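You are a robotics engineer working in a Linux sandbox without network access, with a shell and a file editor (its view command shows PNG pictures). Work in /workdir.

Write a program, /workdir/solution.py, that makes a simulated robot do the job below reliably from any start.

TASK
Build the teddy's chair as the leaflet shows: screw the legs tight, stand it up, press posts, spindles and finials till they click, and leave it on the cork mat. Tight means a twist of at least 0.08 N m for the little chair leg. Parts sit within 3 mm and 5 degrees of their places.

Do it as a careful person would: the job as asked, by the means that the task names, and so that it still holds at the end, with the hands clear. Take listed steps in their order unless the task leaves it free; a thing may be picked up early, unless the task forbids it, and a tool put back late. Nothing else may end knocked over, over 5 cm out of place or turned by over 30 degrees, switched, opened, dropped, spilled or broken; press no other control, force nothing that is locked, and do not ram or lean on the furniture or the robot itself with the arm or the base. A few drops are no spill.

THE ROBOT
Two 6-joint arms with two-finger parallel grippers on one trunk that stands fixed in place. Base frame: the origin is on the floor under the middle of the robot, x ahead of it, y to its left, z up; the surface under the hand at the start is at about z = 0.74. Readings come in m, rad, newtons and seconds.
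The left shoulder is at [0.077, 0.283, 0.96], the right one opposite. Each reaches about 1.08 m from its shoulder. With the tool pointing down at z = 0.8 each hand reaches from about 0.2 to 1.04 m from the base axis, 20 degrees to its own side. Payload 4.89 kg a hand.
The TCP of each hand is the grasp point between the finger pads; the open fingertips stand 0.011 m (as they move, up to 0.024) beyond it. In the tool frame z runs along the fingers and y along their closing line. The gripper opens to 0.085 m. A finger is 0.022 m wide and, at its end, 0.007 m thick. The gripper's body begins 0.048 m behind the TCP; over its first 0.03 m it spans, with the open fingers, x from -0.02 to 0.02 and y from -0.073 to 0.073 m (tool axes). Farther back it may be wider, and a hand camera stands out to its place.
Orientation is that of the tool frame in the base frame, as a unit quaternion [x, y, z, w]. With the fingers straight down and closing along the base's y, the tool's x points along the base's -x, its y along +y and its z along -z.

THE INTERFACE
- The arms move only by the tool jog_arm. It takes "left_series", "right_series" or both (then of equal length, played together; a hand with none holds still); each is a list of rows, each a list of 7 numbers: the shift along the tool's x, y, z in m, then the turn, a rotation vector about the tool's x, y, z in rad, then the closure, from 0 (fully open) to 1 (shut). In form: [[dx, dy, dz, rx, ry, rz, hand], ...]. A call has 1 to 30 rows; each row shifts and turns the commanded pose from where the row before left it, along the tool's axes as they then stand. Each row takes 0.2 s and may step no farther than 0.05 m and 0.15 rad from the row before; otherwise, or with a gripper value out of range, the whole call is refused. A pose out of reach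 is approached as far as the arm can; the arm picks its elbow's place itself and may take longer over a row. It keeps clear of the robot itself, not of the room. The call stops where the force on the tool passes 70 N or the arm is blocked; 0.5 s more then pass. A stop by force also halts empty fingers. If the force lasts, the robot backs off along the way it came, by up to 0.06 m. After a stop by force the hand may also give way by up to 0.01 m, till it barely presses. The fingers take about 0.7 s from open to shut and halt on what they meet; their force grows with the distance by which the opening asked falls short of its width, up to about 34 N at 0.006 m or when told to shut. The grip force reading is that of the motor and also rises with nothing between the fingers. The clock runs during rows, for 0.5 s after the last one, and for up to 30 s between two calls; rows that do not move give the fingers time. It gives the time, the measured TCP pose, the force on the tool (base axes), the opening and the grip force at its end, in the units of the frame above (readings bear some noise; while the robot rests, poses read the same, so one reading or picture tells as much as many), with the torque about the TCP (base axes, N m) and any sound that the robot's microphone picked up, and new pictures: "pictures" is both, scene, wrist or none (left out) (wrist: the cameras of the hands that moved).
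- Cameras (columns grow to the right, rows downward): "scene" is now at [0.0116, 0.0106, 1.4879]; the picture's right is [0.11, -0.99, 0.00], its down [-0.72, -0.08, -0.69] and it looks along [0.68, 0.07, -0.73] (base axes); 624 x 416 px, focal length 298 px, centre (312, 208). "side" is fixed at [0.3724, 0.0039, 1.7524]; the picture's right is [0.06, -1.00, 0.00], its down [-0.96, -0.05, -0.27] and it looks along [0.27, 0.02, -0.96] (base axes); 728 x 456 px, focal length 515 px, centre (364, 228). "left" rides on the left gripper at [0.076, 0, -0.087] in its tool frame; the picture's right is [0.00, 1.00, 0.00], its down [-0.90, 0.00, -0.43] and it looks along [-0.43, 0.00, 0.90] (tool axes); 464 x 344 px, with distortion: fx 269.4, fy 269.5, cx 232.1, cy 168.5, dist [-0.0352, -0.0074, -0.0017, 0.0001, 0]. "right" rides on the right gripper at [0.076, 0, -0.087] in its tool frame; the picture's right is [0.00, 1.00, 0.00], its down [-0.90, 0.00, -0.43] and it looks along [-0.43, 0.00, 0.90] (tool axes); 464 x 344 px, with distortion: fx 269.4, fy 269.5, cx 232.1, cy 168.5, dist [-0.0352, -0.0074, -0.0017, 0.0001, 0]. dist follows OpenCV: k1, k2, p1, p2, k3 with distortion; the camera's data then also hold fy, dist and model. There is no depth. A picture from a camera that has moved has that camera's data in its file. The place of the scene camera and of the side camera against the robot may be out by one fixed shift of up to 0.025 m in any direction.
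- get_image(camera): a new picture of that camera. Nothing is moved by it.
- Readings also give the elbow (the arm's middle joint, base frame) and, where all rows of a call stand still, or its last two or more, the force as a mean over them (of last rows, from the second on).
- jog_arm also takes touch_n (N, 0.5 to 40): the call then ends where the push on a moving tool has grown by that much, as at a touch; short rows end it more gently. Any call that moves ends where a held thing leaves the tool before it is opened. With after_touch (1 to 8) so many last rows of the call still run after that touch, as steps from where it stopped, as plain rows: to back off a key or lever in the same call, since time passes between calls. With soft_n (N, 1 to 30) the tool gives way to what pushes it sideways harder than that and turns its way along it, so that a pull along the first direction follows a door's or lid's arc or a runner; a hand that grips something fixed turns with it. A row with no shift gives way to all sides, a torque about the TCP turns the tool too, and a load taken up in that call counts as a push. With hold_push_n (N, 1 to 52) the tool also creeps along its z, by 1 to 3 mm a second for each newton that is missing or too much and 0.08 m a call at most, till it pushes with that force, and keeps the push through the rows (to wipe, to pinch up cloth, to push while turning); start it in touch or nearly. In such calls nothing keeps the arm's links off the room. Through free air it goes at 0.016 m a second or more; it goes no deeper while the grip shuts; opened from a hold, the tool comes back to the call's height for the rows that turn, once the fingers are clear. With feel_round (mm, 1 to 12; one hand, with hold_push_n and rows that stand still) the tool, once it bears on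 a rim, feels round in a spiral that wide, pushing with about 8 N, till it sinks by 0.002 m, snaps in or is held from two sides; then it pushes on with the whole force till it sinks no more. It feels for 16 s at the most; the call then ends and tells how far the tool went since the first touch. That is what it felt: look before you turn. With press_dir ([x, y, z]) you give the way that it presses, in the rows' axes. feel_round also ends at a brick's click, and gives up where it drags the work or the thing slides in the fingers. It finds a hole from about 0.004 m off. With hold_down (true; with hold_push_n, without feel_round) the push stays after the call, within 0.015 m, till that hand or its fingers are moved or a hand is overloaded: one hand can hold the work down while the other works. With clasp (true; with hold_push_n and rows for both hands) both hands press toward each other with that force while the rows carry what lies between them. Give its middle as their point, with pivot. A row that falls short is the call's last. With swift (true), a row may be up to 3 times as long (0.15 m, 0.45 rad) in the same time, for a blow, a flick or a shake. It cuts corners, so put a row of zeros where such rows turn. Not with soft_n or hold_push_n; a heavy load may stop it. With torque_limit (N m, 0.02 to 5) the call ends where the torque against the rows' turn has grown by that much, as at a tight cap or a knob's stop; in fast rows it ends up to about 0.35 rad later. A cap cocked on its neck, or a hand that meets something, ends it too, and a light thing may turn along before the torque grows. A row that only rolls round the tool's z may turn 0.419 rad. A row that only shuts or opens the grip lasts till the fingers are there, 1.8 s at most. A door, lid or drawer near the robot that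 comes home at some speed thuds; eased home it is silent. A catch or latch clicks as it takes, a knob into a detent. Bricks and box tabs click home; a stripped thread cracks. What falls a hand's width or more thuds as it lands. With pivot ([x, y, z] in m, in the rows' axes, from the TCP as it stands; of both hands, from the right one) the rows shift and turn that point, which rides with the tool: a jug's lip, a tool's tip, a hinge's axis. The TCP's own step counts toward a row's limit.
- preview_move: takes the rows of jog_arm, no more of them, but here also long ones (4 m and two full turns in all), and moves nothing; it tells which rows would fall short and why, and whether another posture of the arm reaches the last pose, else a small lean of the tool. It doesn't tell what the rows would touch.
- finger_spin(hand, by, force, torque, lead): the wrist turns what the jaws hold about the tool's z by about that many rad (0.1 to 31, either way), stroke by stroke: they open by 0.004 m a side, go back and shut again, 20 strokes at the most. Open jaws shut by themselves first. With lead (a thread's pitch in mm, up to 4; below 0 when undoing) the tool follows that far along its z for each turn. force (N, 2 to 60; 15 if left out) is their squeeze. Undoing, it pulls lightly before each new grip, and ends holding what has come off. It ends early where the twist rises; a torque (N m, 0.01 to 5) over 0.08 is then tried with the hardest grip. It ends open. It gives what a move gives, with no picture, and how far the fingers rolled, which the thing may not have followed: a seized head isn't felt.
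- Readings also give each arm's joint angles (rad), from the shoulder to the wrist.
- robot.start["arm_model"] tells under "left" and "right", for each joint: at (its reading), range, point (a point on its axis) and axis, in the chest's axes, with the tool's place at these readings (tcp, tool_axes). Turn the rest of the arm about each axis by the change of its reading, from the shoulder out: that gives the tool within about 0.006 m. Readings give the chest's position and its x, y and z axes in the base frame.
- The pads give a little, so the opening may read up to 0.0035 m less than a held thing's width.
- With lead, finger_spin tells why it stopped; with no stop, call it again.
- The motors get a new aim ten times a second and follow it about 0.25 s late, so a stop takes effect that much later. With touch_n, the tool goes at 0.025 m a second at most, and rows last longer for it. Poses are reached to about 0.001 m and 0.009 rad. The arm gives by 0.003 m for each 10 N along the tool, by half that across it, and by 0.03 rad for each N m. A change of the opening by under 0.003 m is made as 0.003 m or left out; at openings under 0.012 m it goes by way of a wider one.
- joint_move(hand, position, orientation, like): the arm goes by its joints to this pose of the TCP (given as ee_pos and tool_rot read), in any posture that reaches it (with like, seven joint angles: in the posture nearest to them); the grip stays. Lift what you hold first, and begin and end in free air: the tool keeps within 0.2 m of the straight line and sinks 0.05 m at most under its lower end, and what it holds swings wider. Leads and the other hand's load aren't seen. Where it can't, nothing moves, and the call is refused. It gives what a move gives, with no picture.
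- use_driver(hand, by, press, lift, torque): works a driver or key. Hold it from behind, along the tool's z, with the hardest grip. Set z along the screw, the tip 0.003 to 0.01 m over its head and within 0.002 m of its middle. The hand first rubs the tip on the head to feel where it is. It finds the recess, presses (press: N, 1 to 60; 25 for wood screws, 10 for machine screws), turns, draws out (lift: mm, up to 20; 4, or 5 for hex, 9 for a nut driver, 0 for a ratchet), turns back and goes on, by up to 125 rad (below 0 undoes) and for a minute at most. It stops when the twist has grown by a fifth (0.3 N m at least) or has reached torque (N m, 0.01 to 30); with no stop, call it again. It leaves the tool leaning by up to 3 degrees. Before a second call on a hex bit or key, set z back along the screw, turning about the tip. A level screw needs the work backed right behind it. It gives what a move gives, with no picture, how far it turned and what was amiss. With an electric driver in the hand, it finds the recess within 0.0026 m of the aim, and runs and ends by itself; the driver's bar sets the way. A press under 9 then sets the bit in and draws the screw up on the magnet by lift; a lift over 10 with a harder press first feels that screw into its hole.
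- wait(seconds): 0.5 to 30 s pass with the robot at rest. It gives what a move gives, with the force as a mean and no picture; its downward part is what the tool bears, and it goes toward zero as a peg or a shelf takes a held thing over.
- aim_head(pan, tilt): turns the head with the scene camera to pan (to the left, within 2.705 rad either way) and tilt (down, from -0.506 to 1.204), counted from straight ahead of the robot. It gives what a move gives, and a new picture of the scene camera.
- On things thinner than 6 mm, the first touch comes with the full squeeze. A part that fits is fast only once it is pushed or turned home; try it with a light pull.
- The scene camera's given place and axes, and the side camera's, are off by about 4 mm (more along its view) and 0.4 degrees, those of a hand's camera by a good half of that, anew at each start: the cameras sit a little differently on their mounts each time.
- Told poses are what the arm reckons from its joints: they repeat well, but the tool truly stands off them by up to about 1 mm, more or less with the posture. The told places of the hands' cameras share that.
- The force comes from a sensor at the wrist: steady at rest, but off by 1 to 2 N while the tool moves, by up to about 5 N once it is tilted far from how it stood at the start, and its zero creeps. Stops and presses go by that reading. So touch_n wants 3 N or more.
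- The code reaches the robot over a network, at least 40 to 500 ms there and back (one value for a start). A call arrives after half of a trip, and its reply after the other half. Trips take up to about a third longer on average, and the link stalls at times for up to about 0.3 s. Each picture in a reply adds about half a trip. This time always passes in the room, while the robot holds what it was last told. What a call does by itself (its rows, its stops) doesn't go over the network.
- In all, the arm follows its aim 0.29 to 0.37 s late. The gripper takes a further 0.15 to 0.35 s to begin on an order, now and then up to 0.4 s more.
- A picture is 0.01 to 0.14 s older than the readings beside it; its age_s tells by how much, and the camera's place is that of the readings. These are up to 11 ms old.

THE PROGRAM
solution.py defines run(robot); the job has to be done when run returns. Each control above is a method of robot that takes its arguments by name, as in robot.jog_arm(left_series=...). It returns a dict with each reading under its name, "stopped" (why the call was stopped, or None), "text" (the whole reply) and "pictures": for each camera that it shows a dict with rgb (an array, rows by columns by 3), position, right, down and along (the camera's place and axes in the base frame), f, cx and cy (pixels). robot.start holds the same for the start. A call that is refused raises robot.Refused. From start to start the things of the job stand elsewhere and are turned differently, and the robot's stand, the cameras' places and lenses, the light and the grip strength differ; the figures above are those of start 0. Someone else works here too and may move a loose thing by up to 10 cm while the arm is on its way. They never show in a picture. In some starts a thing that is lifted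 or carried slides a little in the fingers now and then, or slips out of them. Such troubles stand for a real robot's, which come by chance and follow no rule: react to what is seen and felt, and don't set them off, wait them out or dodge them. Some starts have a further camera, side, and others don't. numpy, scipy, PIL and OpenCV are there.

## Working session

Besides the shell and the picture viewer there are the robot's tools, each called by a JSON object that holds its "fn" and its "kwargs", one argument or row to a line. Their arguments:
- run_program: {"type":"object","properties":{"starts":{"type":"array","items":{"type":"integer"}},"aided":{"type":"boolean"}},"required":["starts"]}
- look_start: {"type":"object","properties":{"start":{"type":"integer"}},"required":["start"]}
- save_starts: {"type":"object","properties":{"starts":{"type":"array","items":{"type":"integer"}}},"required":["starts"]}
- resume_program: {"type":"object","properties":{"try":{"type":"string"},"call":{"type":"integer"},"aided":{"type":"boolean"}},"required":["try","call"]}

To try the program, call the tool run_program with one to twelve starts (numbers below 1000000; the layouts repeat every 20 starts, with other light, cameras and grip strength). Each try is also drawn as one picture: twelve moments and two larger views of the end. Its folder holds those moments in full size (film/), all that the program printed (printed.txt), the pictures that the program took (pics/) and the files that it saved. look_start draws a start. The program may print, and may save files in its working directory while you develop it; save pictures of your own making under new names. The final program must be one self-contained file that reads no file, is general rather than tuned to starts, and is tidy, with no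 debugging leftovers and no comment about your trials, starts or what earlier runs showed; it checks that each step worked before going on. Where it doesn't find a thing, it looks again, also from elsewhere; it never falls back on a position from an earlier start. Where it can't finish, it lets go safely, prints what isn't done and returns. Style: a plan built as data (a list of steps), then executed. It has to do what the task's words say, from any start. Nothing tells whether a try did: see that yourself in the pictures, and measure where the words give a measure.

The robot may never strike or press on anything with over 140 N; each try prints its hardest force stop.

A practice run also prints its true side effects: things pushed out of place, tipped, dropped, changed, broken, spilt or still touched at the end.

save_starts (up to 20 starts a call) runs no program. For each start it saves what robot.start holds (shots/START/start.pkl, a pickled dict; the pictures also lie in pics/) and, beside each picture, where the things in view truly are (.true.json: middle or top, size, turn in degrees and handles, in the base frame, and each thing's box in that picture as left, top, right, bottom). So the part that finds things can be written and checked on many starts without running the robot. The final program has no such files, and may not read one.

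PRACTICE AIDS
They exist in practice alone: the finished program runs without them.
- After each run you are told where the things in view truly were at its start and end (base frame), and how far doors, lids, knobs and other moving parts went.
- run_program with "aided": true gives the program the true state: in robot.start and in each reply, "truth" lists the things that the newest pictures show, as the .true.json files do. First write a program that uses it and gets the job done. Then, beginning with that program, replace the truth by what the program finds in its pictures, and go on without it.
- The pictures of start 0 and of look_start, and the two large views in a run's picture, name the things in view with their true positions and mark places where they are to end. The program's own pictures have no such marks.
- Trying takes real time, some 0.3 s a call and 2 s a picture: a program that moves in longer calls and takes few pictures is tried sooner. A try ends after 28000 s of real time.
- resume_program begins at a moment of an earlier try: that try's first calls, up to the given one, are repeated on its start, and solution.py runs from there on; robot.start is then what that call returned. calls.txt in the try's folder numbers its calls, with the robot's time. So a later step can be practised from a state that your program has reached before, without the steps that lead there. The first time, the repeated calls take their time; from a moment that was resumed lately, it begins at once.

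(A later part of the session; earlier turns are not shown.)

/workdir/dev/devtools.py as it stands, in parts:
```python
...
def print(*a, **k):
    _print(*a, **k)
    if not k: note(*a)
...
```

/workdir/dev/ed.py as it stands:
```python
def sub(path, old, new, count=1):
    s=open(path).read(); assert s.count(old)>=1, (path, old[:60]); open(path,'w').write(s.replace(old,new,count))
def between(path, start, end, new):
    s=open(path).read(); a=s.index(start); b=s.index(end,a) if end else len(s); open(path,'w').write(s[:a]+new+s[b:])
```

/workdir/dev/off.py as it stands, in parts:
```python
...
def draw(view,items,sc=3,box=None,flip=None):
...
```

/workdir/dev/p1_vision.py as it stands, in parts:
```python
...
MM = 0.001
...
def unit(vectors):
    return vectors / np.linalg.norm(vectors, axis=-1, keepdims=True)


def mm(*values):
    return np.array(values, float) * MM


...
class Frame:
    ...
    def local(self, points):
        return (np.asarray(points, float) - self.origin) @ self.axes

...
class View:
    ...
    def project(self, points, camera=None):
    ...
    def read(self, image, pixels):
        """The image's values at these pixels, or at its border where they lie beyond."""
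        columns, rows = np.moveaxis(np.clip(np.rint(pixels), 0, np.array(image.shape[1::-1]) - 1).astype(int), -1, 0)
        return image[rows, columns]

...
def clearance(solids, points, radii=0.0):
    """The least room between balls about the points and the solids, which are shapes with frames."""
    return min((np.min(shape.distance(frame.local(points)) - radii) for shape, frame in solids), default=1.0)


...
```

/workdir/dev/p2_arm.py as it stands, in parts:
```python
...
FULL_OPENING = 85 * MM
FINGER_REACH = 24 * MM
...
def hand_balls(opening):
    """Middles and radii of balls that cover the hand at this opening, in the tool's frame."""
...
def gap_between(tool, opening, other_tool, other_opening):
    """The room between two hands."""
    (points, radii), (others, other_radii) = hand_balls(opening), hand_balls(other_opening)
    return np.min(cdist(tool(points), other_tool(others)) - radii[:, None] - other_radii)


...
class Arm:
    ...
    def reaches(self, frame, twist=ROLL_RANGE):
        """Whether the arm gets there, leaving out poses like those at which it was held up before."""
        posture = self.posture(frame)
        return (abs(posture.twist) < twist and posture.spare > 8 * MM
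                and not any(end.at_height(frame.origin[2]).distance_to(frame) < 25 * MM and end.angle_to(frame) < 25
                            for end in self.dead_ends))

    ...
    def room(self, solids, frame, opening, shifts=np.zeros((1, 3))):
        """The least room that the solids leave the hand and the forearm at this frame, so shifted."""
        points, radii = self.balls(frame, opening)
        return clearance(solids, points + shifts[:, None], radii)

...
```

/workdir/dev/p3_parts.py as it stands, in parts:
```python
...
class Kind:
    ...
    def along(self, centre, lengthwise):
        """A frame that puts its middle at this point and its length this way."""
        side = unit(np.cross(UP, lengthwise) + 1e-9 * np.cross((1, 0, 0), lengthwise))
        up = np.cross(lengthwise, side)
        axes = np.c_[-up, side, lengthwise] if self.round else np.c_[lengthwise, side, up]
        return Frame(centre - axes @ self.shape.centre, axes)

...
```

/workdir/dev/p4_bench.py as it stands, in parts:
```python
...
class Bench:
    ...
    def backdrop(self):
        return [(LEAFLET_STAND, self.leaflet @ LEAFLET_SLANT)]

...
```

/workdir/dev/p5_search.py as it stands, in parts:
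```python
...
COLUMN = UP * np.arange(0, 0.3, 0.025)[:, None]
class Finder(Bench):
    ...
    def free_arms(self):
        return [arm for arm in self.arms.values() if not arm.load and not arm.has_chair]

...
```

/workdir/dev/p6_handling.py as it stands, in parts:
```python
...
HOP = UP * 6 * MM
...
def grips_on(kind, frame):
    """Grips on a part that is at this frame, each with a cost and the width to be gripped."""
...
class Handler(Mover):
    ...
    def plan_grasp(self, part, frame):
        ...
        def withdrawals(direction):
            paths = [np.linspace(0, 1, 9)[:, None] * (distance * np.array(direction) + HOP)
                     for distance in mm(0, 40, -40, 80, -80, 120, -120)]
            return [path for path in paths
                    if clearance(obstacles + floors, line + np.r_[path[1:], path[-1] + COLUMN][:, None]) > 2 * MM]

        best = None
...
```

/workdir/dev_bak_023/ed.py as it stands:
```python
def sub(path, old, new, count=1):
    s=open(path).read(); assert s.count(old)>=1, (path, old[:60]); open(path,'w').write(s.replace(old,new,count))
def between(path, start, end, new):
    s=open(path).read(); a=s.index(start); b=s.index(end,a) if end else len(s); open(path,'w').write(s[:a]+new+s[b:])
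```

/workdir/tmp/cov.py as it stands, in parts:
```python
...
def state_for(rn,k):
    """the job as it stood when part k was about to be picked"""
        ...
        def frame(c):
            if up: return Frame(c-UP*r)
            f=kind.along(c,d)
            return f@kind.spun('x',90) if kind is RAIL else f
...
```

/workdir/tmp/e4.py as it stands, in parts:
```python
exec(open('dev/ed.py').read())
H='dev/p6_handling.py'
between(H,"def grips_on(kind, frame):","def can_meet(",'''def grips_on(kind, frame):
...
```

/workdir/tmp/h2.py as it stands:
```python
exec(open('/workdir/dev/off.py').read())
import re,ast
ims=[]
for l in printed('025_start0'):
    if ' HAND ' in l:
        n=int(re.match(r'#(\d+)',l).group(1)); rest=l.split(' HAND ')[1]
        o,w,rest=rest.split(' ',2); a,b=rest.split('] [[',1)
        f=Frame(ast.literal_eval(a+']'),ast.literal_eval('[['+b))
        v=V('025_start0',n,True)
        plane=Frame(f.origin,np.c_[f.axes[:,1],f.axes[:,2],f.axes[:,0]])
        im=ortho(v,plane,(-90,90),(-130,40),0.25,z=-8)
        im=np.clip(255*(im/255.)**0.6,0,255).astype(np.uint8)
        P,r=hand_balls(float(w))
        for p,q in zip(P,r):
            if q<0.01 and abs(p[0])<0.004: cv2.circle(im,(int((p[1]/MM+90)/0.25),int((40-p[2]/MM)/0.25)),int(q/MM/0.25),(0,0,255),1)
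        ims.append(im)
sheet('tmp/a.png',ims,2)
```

View /workdir/tmp/a.png

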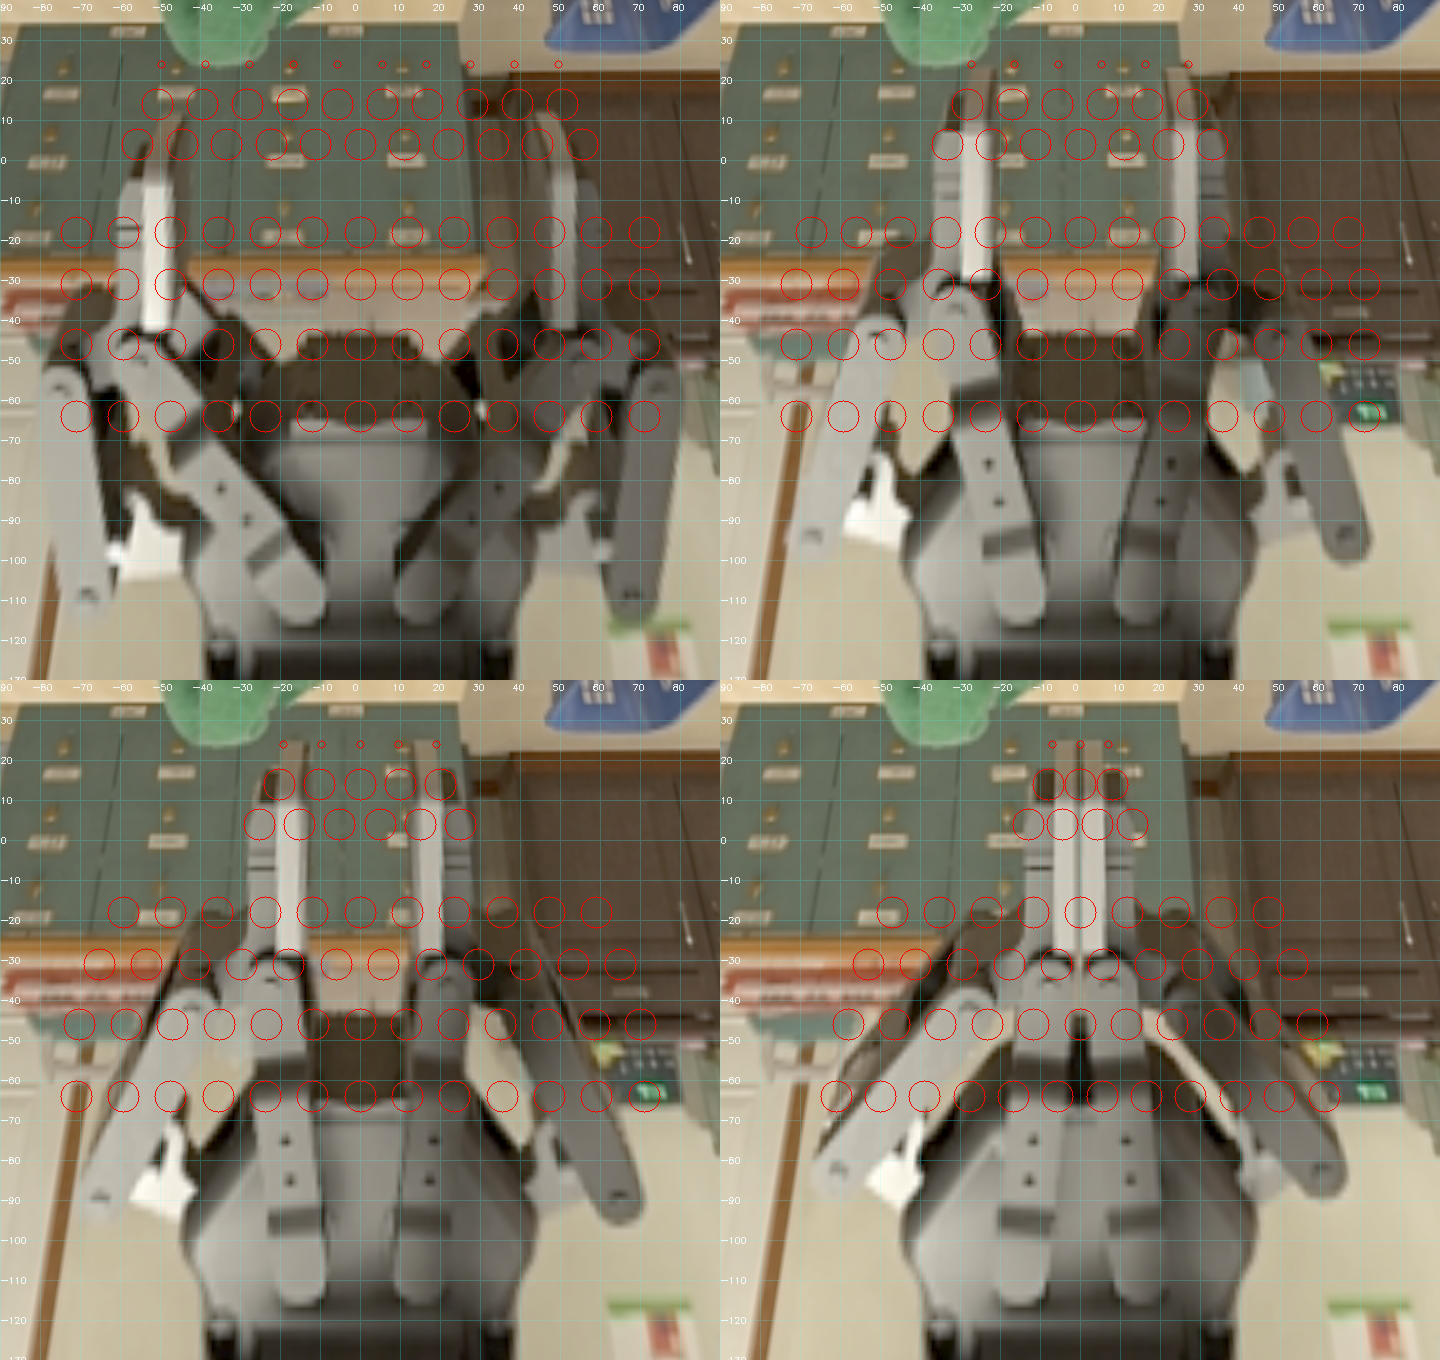

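```bash
cd /workdir; cat >> tmp/h2.py <<'EOF'
print(f.local(v.camera.origin)/MM, v.camera.axes[:,2]@f.axes)
im=draw(v,[],3,flip=False)
for x in (-11,11):
  for y in (-7,7):
    for z in (24,0,-13.5):
        q=(v.project(f(mm(x,y,z)))+.5)*3-.5; cv2.circle(im,(int(q[0]),int(q[1])),2,(0,0,255) if x<0 else (0,255,0),-1)
cv2.imwrite('tmp/b.png',np.clip(255*(im/255.)**0.6,0,255).astype(np.uint8))
EOF
python3 tmp/h2.py; grep HAND runs/025_start0/log.txt | cut -c1-250
```

```text
[210.63  -1.31 147.11] [-0.71  0.   -0.7 ]
#7 t=14.5 HAND 85 0.0851 [0.5991, 0.12, 1.0509] [[0.0018471392331174397, -0.9999980009315658, -0.0007656432102640109], [-0.7074543262839516, -0.0007656432102640387, -0.7067586504688814], [0.7067566514004473, 0.0018471392331174674, -0.7074543262839516
#10 t=18.6 HAND 40 0.0403 [0.5992, 0.12, 1.0509] [[0.0018471392331174397, -0.9999980009315658, -0.0007656432102640109], [-0.7074543262839516, -0.0007656432102640387, -0.7067586504688814], [0.7067566514004473, 0.0018471392331174674, -0.707454326283951
#13 t=22.4 HAND 24 0.0244 [0.5992, 0.12, 1.0509] [[0.0018471392331174397, -0.9999980009315658, -0.0007656432102640109], [-0.7074543262839516, -0.0007656432102640387, -0.7067586504688814], [0.7067566514004473, 0.0018471392331174674, -0.707454326283951
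#16 t=26.1 HAND 0 0.0 [0.5992, 0.12, 1.0509] [[0.0018471392331174397, -0.9999980009315658, -0.0007656432102640109], [-0.7074543262839516, -0.0007656432102640387, -0.7067586504688814], [0.7067566514004473, 0.0018471392331174674, -0.7074543262839516]]
```

View /workdir/tmp/b.png

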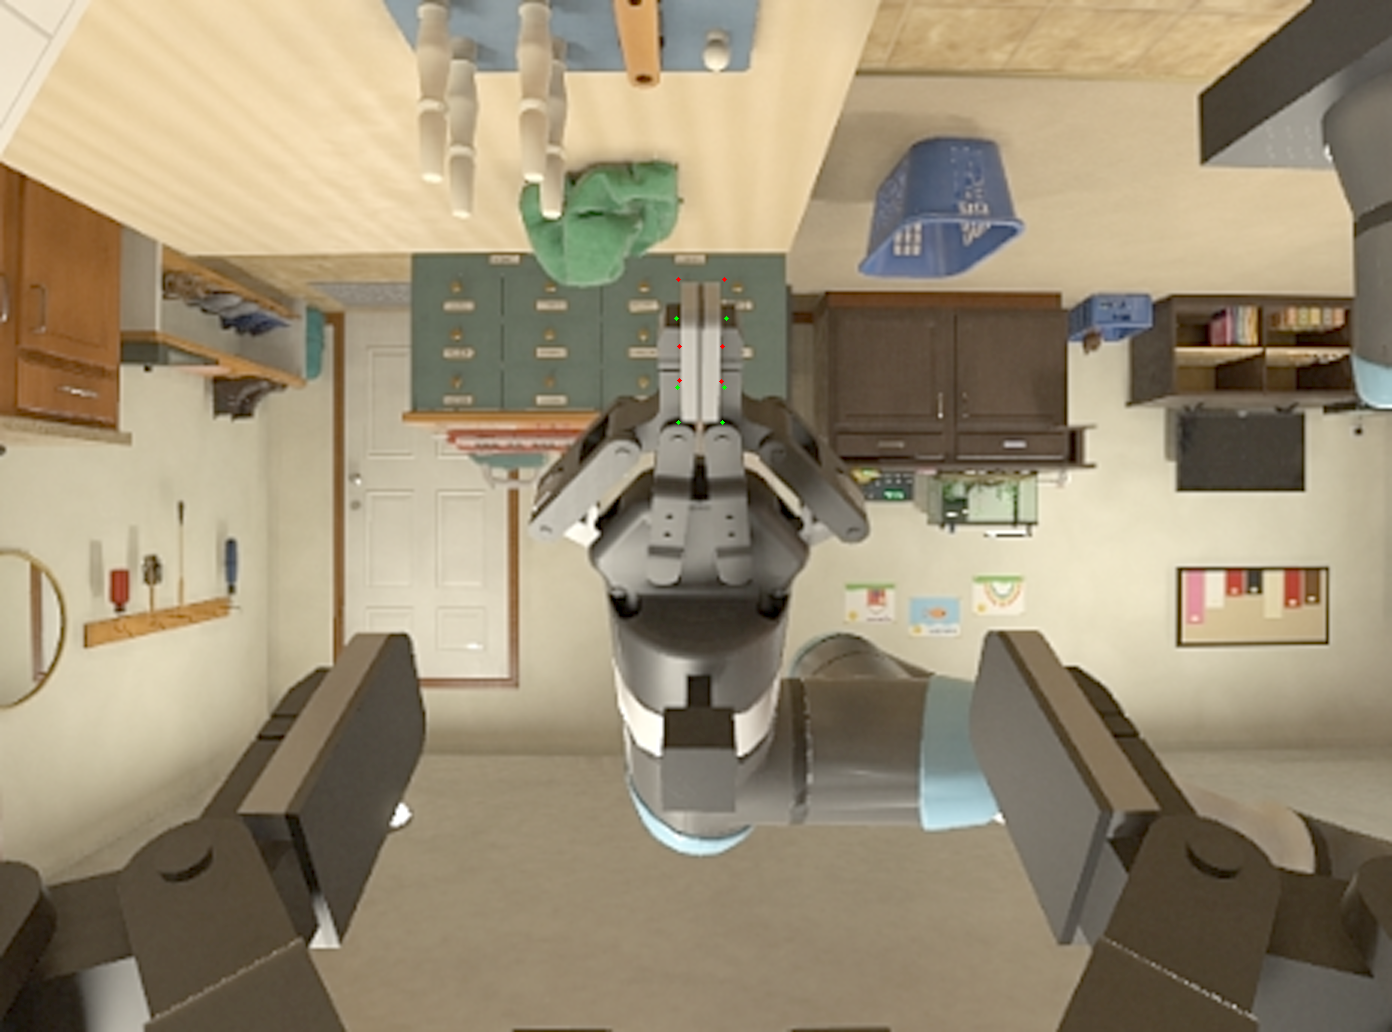

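```bash
cd /workdir; cat > tmp/e5.py <<'EOF'
exec(open('dev/ed.py').read())
between('dev/p2_arm.py',"def hand_balls(opening):","def gap_between(",'''def hand_balls(opening):
    """Middles and radii of balls that cover the hand at this opening, in the tool's frame."""
    balls = [mm(0, 0, -z, 42) for z in (95, 125, 155, 185)] + [mm(45, 0, -100, 22), mm(76, 0, -95, 28)]
    for back, thick, wide, radius in mm((0, 11, 7, 1), (9, 9, 8, 4), (18, 9, 11, 4), (28, 9, 12, 4), (38, 15, 20, 4),
                                        (46, 17, 31, 4), (56, 17, 42, 4), (68, 17, 54, 4), (82, 18, 62, 4)):
        wide = min(wide + opening * min(0.5, 0.5 - (back / MM - 46) / 100), 71 * MM)
        sides = [np.linspace(-half, half, int(half / (6 * MM)) + 2) for half in (thick, wide)]
        balls += [[x, y, FINGER_REACH - back, radius] for x, y in itertools.product(*sides)]
    return np.array(balls)[:, :3], np.array(balls)[:, 3]


''')
EOF
python3 tmp/e5.py; sed -i 's/0.25,z=-8)/0.25,z=13.5)/; s/abs(p\[0\])<0.004/p[0]>0.0085/' tmp/h2.py; python3 tmp/h2.py
```

```text
[210.63  -1.31 147.11] [-0.71  0.   -0.7 ]
```

View /workdir/tmp/a.png

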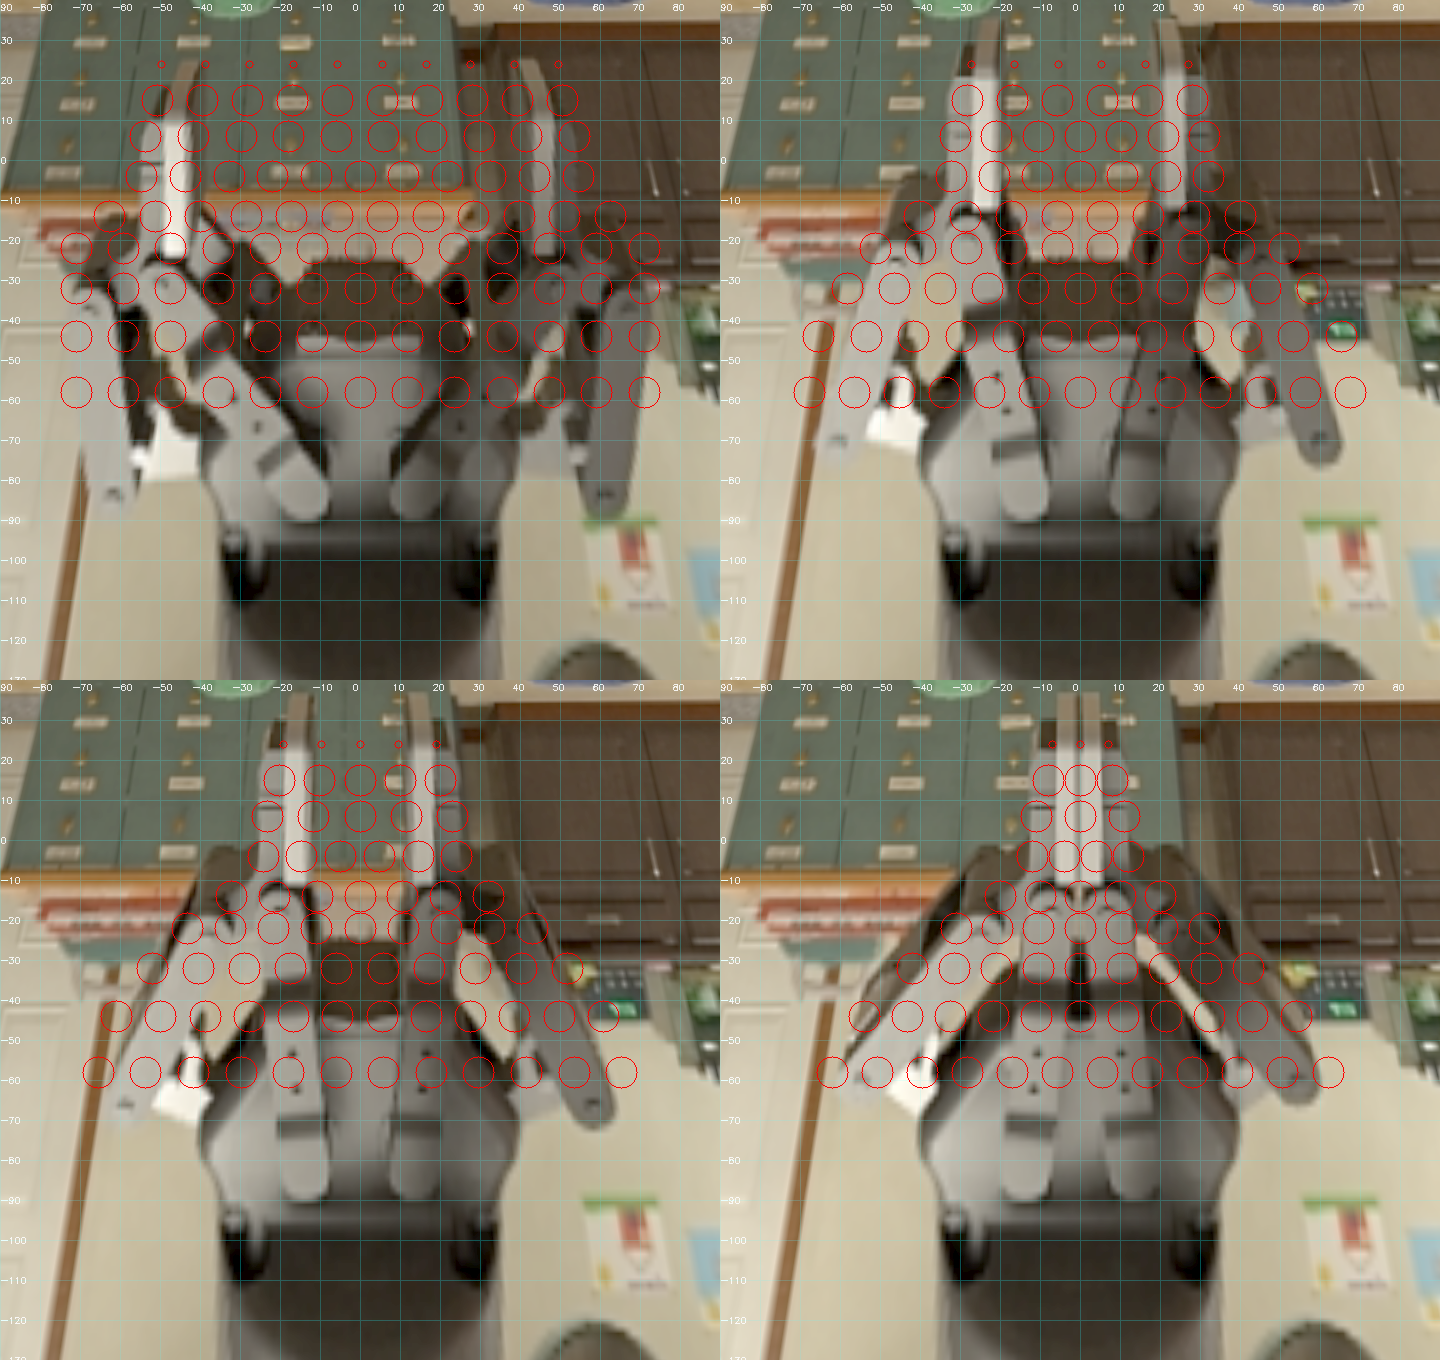

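```bash
cd /workdir; cat > tmp/e5.py <<'EOF'
exec(open('dev/ed.py').read())
between('dev/p2_arm.py',"@lru_cache\ndef hand_balls(opening):","def gap_between(",'''# Cuts across the fingers: the way back from their tips, half the thickness, half the width when
# shut and when open, and the radius of the balls that are set there.
HAND_CUTS = mm((0, 11, 7, 49, 1), (9, 9, 8, 50, 4), (18, 9, 10, 52, 4), (28, 9, 10, 52, 4), (38, 16, 13, 55, 4),
               (46, 16, 27, 69, 4), (56, 16, 35, 70, 4), (68, 16, 46, 70, 4), (82, 16, 58, 70, 4), (94, 16, 60, 70, 4),
               (106, 16, 44, 68, 4))


@lru_cache
def hand_balls(opening):
    """Middles and radii of balls that cover the hand at this opening, in the tool's frame."""
    balls = [mm(0, 0, -z, 41) for z in (105, 130, 155, 185)] + [mm(45, 0, -105, 20), mm(76, 0, -95, 27)]
    for back, thick, shut, spread, radius in HAND_CUTS:
        wide = shut + (spread - shut) * opening / FULL_OPENING
        sides = [np.linspace(-half, half, int(half / (5.5 * MM)) + 2) for half in (thick, wide)]
        balls += [[x, y, FINGER_REACH - back, radius] for x, y in itertools.product(*sides)]
    return np.array(balls)[:, :3], np.array(balls)[:, 3]


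''')
EOF
python3 tmp/e5.py
(python3 tmp/cov.py 30 1 seat "[10,11,12,14,15,13]" > tmp/cova.txt 2>&1 &); timeout 570 python3 tmp/cov.py 30 3 seat "[10,11,12,14,15,13]" > tmp/covb.txt 2>&1; cat tmp/cova.txt tmp/covb.txt | sed 's/  */ /g; s/seat seat-local//' | grep -c OK;  cat tmp/cova.txt tmp/covb.txt | sed 's/  */ /g; s/seat seat-local//' | grep -v "OK.*lean [0-4]\?[0-9] "
```

```text
29
0 25 14 finial  [ 43. -11. 9.] [ 0.99 -0.15 0. ] world [701. 33.] 2s NONE
1 32 15 finial  [-25. 50. 13.] [0. 0. 1.] world [670. -20.] 7s NONE
6 28 11 spindle  [1. 2. 6.] [-0.94 0.34 0. ] world [732. -72.] 9s OK cost 20.0 lean 60 wd 0
7 21 10 spindle  [24. 40. 6.] [-0.79 0.61 0. ] world [ 644. -136.] 10s OK cost 27.7 lean 75 wd 80
8 25 15 finial  [-54. 50. 9.] [-0.04 -1. 0. ] world [774. -56.] 2s NONE
12 25 10 spindle  [-17. 41. 6.] [ 0.91 -0.42 0. ] world [738. -38.] 7s NONE
13 25 12 spindle  [-18. -43. 6.] [-0.93 -0.38 0. ] world [769. 41.] 6s NONE
14 23 14 finial  [29. 22. 13.] [0. 0. 1.] world [629. -3.] 7s NONE
15 23 14 finial  [-21. 6. 13.] [0. 0. 1.] world [679. 14.] 7s NONE
17 21 12 spindle  [-6. 12. 6.] [0.05 1. 0. ] world [ 683. -124.] 8s NONE
18 27 15 finial  [35. 50. 13.] [0. 0. 1.] world [702. -53.] 7s NONE
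20 23 14 finial  [ -2. -40. 13.] [0. 0. 1.] world [658. 60.] 8s NONE
21 22 15 finial  [35. 4. 13.] [0. 0. 1.] world [ 646. -184.] 7s NONE
22 25 12 spindle  [16. 27. 6.] [-0.98 -0.19 0. ] world [713. -13.] 8s NONE
24 27 12 spindle  [ -7. -41. 6.] [-0.31 0.95 0. ] world [771. 18.] 14s OK cost 16.3 lean 50 wd 120
26 22 14 finial  [-14. -68. 9.] [-0.84 0.53 0. ] world [729. -77.] 3s NONE
27 21 12 spindle  [ 8. -16. 6.] [ 0.31 -0.95 0. ] world [683. -93.] 9s NONE
28 25 14 finial  [30. 14. 13.] [0. 0. 1.] world [705. 5.] 7s NONE
2 25 12 spindle  [-9. 12. 6.] [0.9 0.44 0. ] world [742. -8.] 7s NONE
3 28 13 top rail  [-4. 38. 9.] [0.37 0.93 0. ] world [ 714. -104.] 2s NONE
5 25 13 top rail  [ 17. -28. 9.] [ 0.08 -1. 0. ] world [732. 40.] 2s NONE
6 25 15 finial  [ 42. -10. 9.] [0.09 1. 0. ] world [702. 31.] 3s NONE
8 22 15 finial  [ 15. -42. 13.] [0. 0. 1.] world [ 690. -159.] 6s NONE
9 22 15 finial  [44. 28. 13.] [0. 0. 1.] world [ 625. -198.] 6s NONE
10 21 10 spindle  [ 29. -33. 6.] [-0.89 0.45 0. ] world [673. -68.] 8s NONE
11 28 14 finial  [-58. 25. 13.] [0. 0. 1.] world [ 764. -127.] 6s NONE
13 27 10 spindle  [ 5. 38. 6.] [0.98 0.21 0. ] world [734. -53.] 7s NONE
16 25 12 spindle  [ 6. 59. 6.] [-0.59 -0.81 0. ] world [711. -46.] 24s OK cost 11.6 lean 50 wd 120
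18 25 14 finial  [44. 39. 13.] [0. 0. 1.] world [684. -14.] 8s NONE
20 25 12 spindle  [-33. -51. 6.] [-1. 0.08 0. ] world [786. 44.] 7s NONE
23 32 14 finial  [38. 60. 9.] [-0.39 -0.92 0. ] world [606. -26.] 4s NONE
26 21 13 top rail  [21. 53. 9.] [0.65 0.76 0. ] world [ 640. -148.] 2s NONE
27 28 15 finial  [ 8. 23. 13.] [0. 0. 1.] world [714. -85.] 7s NONE
28 22 14 finial  [ -3. -66. 9.] [-0.77 0.64 0. ] world [718. -71.] 3s NONE
29 21 14 finial  [ 61. -17. 13.] [0. 0. 1.] world [638. -67.] 8s NONE
```

```bash
cd /workdir; cat > tmp/e6.py <<'EOF'
exec(open('dev/ed.py').read())
sub('dev/p6_handling.py','''            return [path for path in paths
                    if clearance(obstacles + floors, line + np.r_[path[1:], path[-1] + COLUMN][:, None]) > 2 * MM]
''','''            sweeps = [line + np.r_[path[1:], path[-1] + COLUMN][:, None] for path in paths]
            return [path for path, sweep in zip(paths, sweeps)
                    if clearance(obstacles, sweep) > 2 * MM and clearance(floors, sweep) > -MM]
''')
EOF
python3 tmp/e6.py
cat > tmp/dbg1.py <<'EOF'
exec(open('/workdir/tmp/cov.py').read().split("if __name__")[0])
from collections import Counter
def why(rn,k,c,d):
    j=state_for(rn,k); part=j.parts[k]; kind=part.kind
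    frame=kind.along(j.seat(mm(*c)),j.seat.axes@unit(np.array(d,float))); part.stray=frame
    line=frame(kind.line()); centre=line.mean(0); lengthwise=frame.axes@kind.lengthwise
    floors,obstacles=j.floors(),j.obstacles(centre,[part])+j.backdrop(); floors.append(obstacles.pop(0))
    for dist in (0,40,-40,80,-80,120,-120,160,-160):
        path=np.linspace(0,1,9)[:,None]*(dist*MM*lengthwise+HOP); sweep=line+np.r_[path[1:],path[-1]+COLUMN][:,None]
        print(dist,round(clearance(obstacles,sweep)/MM,1),end='; ')
    print(); n=Counter()
    for cost,grip,width in grips_on(kind,frame):
        tool=frame@grip; o=width+12*MM
        for arm in j.free_arms():
            r='reach' if not arm.reaches(tool) else 'floor' if arm.room(floors,tool,o)<0 else 'obst' if arm.room(obstacles,tool,o)<0 else 'ok'
            n[r]+=1
            if r=='ok' and n[r]<4: print('  ok',arm.side,round(cost,1),j.seat.local(tool.origin)/MM,tool.axes[:,2]@j.seat.axes)
    print(n)
why('023_start25',10,(-17,41,6),(0.91,-0.42,0))
why('023_start27',10,(5,38,6),(0.98,0.21,0))
why('023_start21',12,(-6,12,6),(0.05,1,0))
why('023_start25',12,(16,27,6),(-0.98,-0.19,0))
EOF
python3 tmp/dbg1.py
```

```text
0 -2.0; 40 -2.0; -40 -2.0; 80 6.4; -80 -2.0; 120 6.4; -120 2.3; 160 6.4; -160 6.4; 
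Counter({'floor': 7445, 'reach': 5147, 'obst': 344})
0 2.0; 40 2.0; -40 7.4; 80 2.0; -80 8.2; 120 2.0; -120 7.5; 160 7.6; -160 8.2; 
Counter({'floor': 6748, 'reach': 5888, 'obst': 300})
0 -2.0; 40 -2.0; -40 -2.0; 80 -2.0; -80 -2.0; 120 -2.0; -120 -2.0; 160 19.4; -160 -2.0; 
  ok left 5.1 [-6.7  -1.95 28.28] [-0.02 -0.5  -0.87]
  ok right 5.1 [-6.7  -1.95 28.28] [-0.02 -0.5  -0.87]
  ok left 5.1 [-6.7  -1.95 28.28] [-0.02 -0.5  -0.87]
Counter({'floor': 8350, 'reach': 4170, 'obst': 412, 'ok': 4})
0 16.5; 40 16.4; -40 16.4; 80 16.8; -80 16.4; 120 16.4; -120 16.3; 160 16.5; -160 16.4; 
Counter({'floor': 6986, 'reach': 5630, 'obst': 320})
```

```bash
cd /workdir && ls && wc -l dev/p*.py dev/devtools.py && cat dev/build.sh && ls runs | tail -20
```

```text
__pycache__
dev
dev_bak_022
dev_bak_023
pics
runs
shots
solution.py
start0
tmp
   508 dev/p1_vision.py
   296 dev/p2_arm.py
   177 dev/p3_parts.py
   221 dev/p4_bench.py
   171 dev/p4z_scan.py
   121 dev/p5_search.py
    87 dev/p5z_mover.py
   377 dev/p6_handling.py
   222 dev/p7_fitting.py
   203 dev/p8_job.py
    14 dev/profs.py
     8 dev/profs2.py
   144 dev/devtools.py
  2549 total
#!/bin/bash
# build.sh [statefile] [tail.py]
cd /workdir
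{ cat dev/p[0-9]*.py dev/devtools.py; if [ -n "$1" ]; then echo "STATE = $(cat $1)"; else echo "STATE = None"; fi; [ -n "$2" ] && cat $2; } > solution.py
python3 -m py_compile solution.py && echo built
022_start17
022_start18
022_start6
022_start7
022_start8
022_start9
023_start21
023_start22
023_start23
023_start24
023_start25
023_start26
023_start27
023_start28
023_start29
023_start30
023_start31
023_start32
024_start31
025_start0
```

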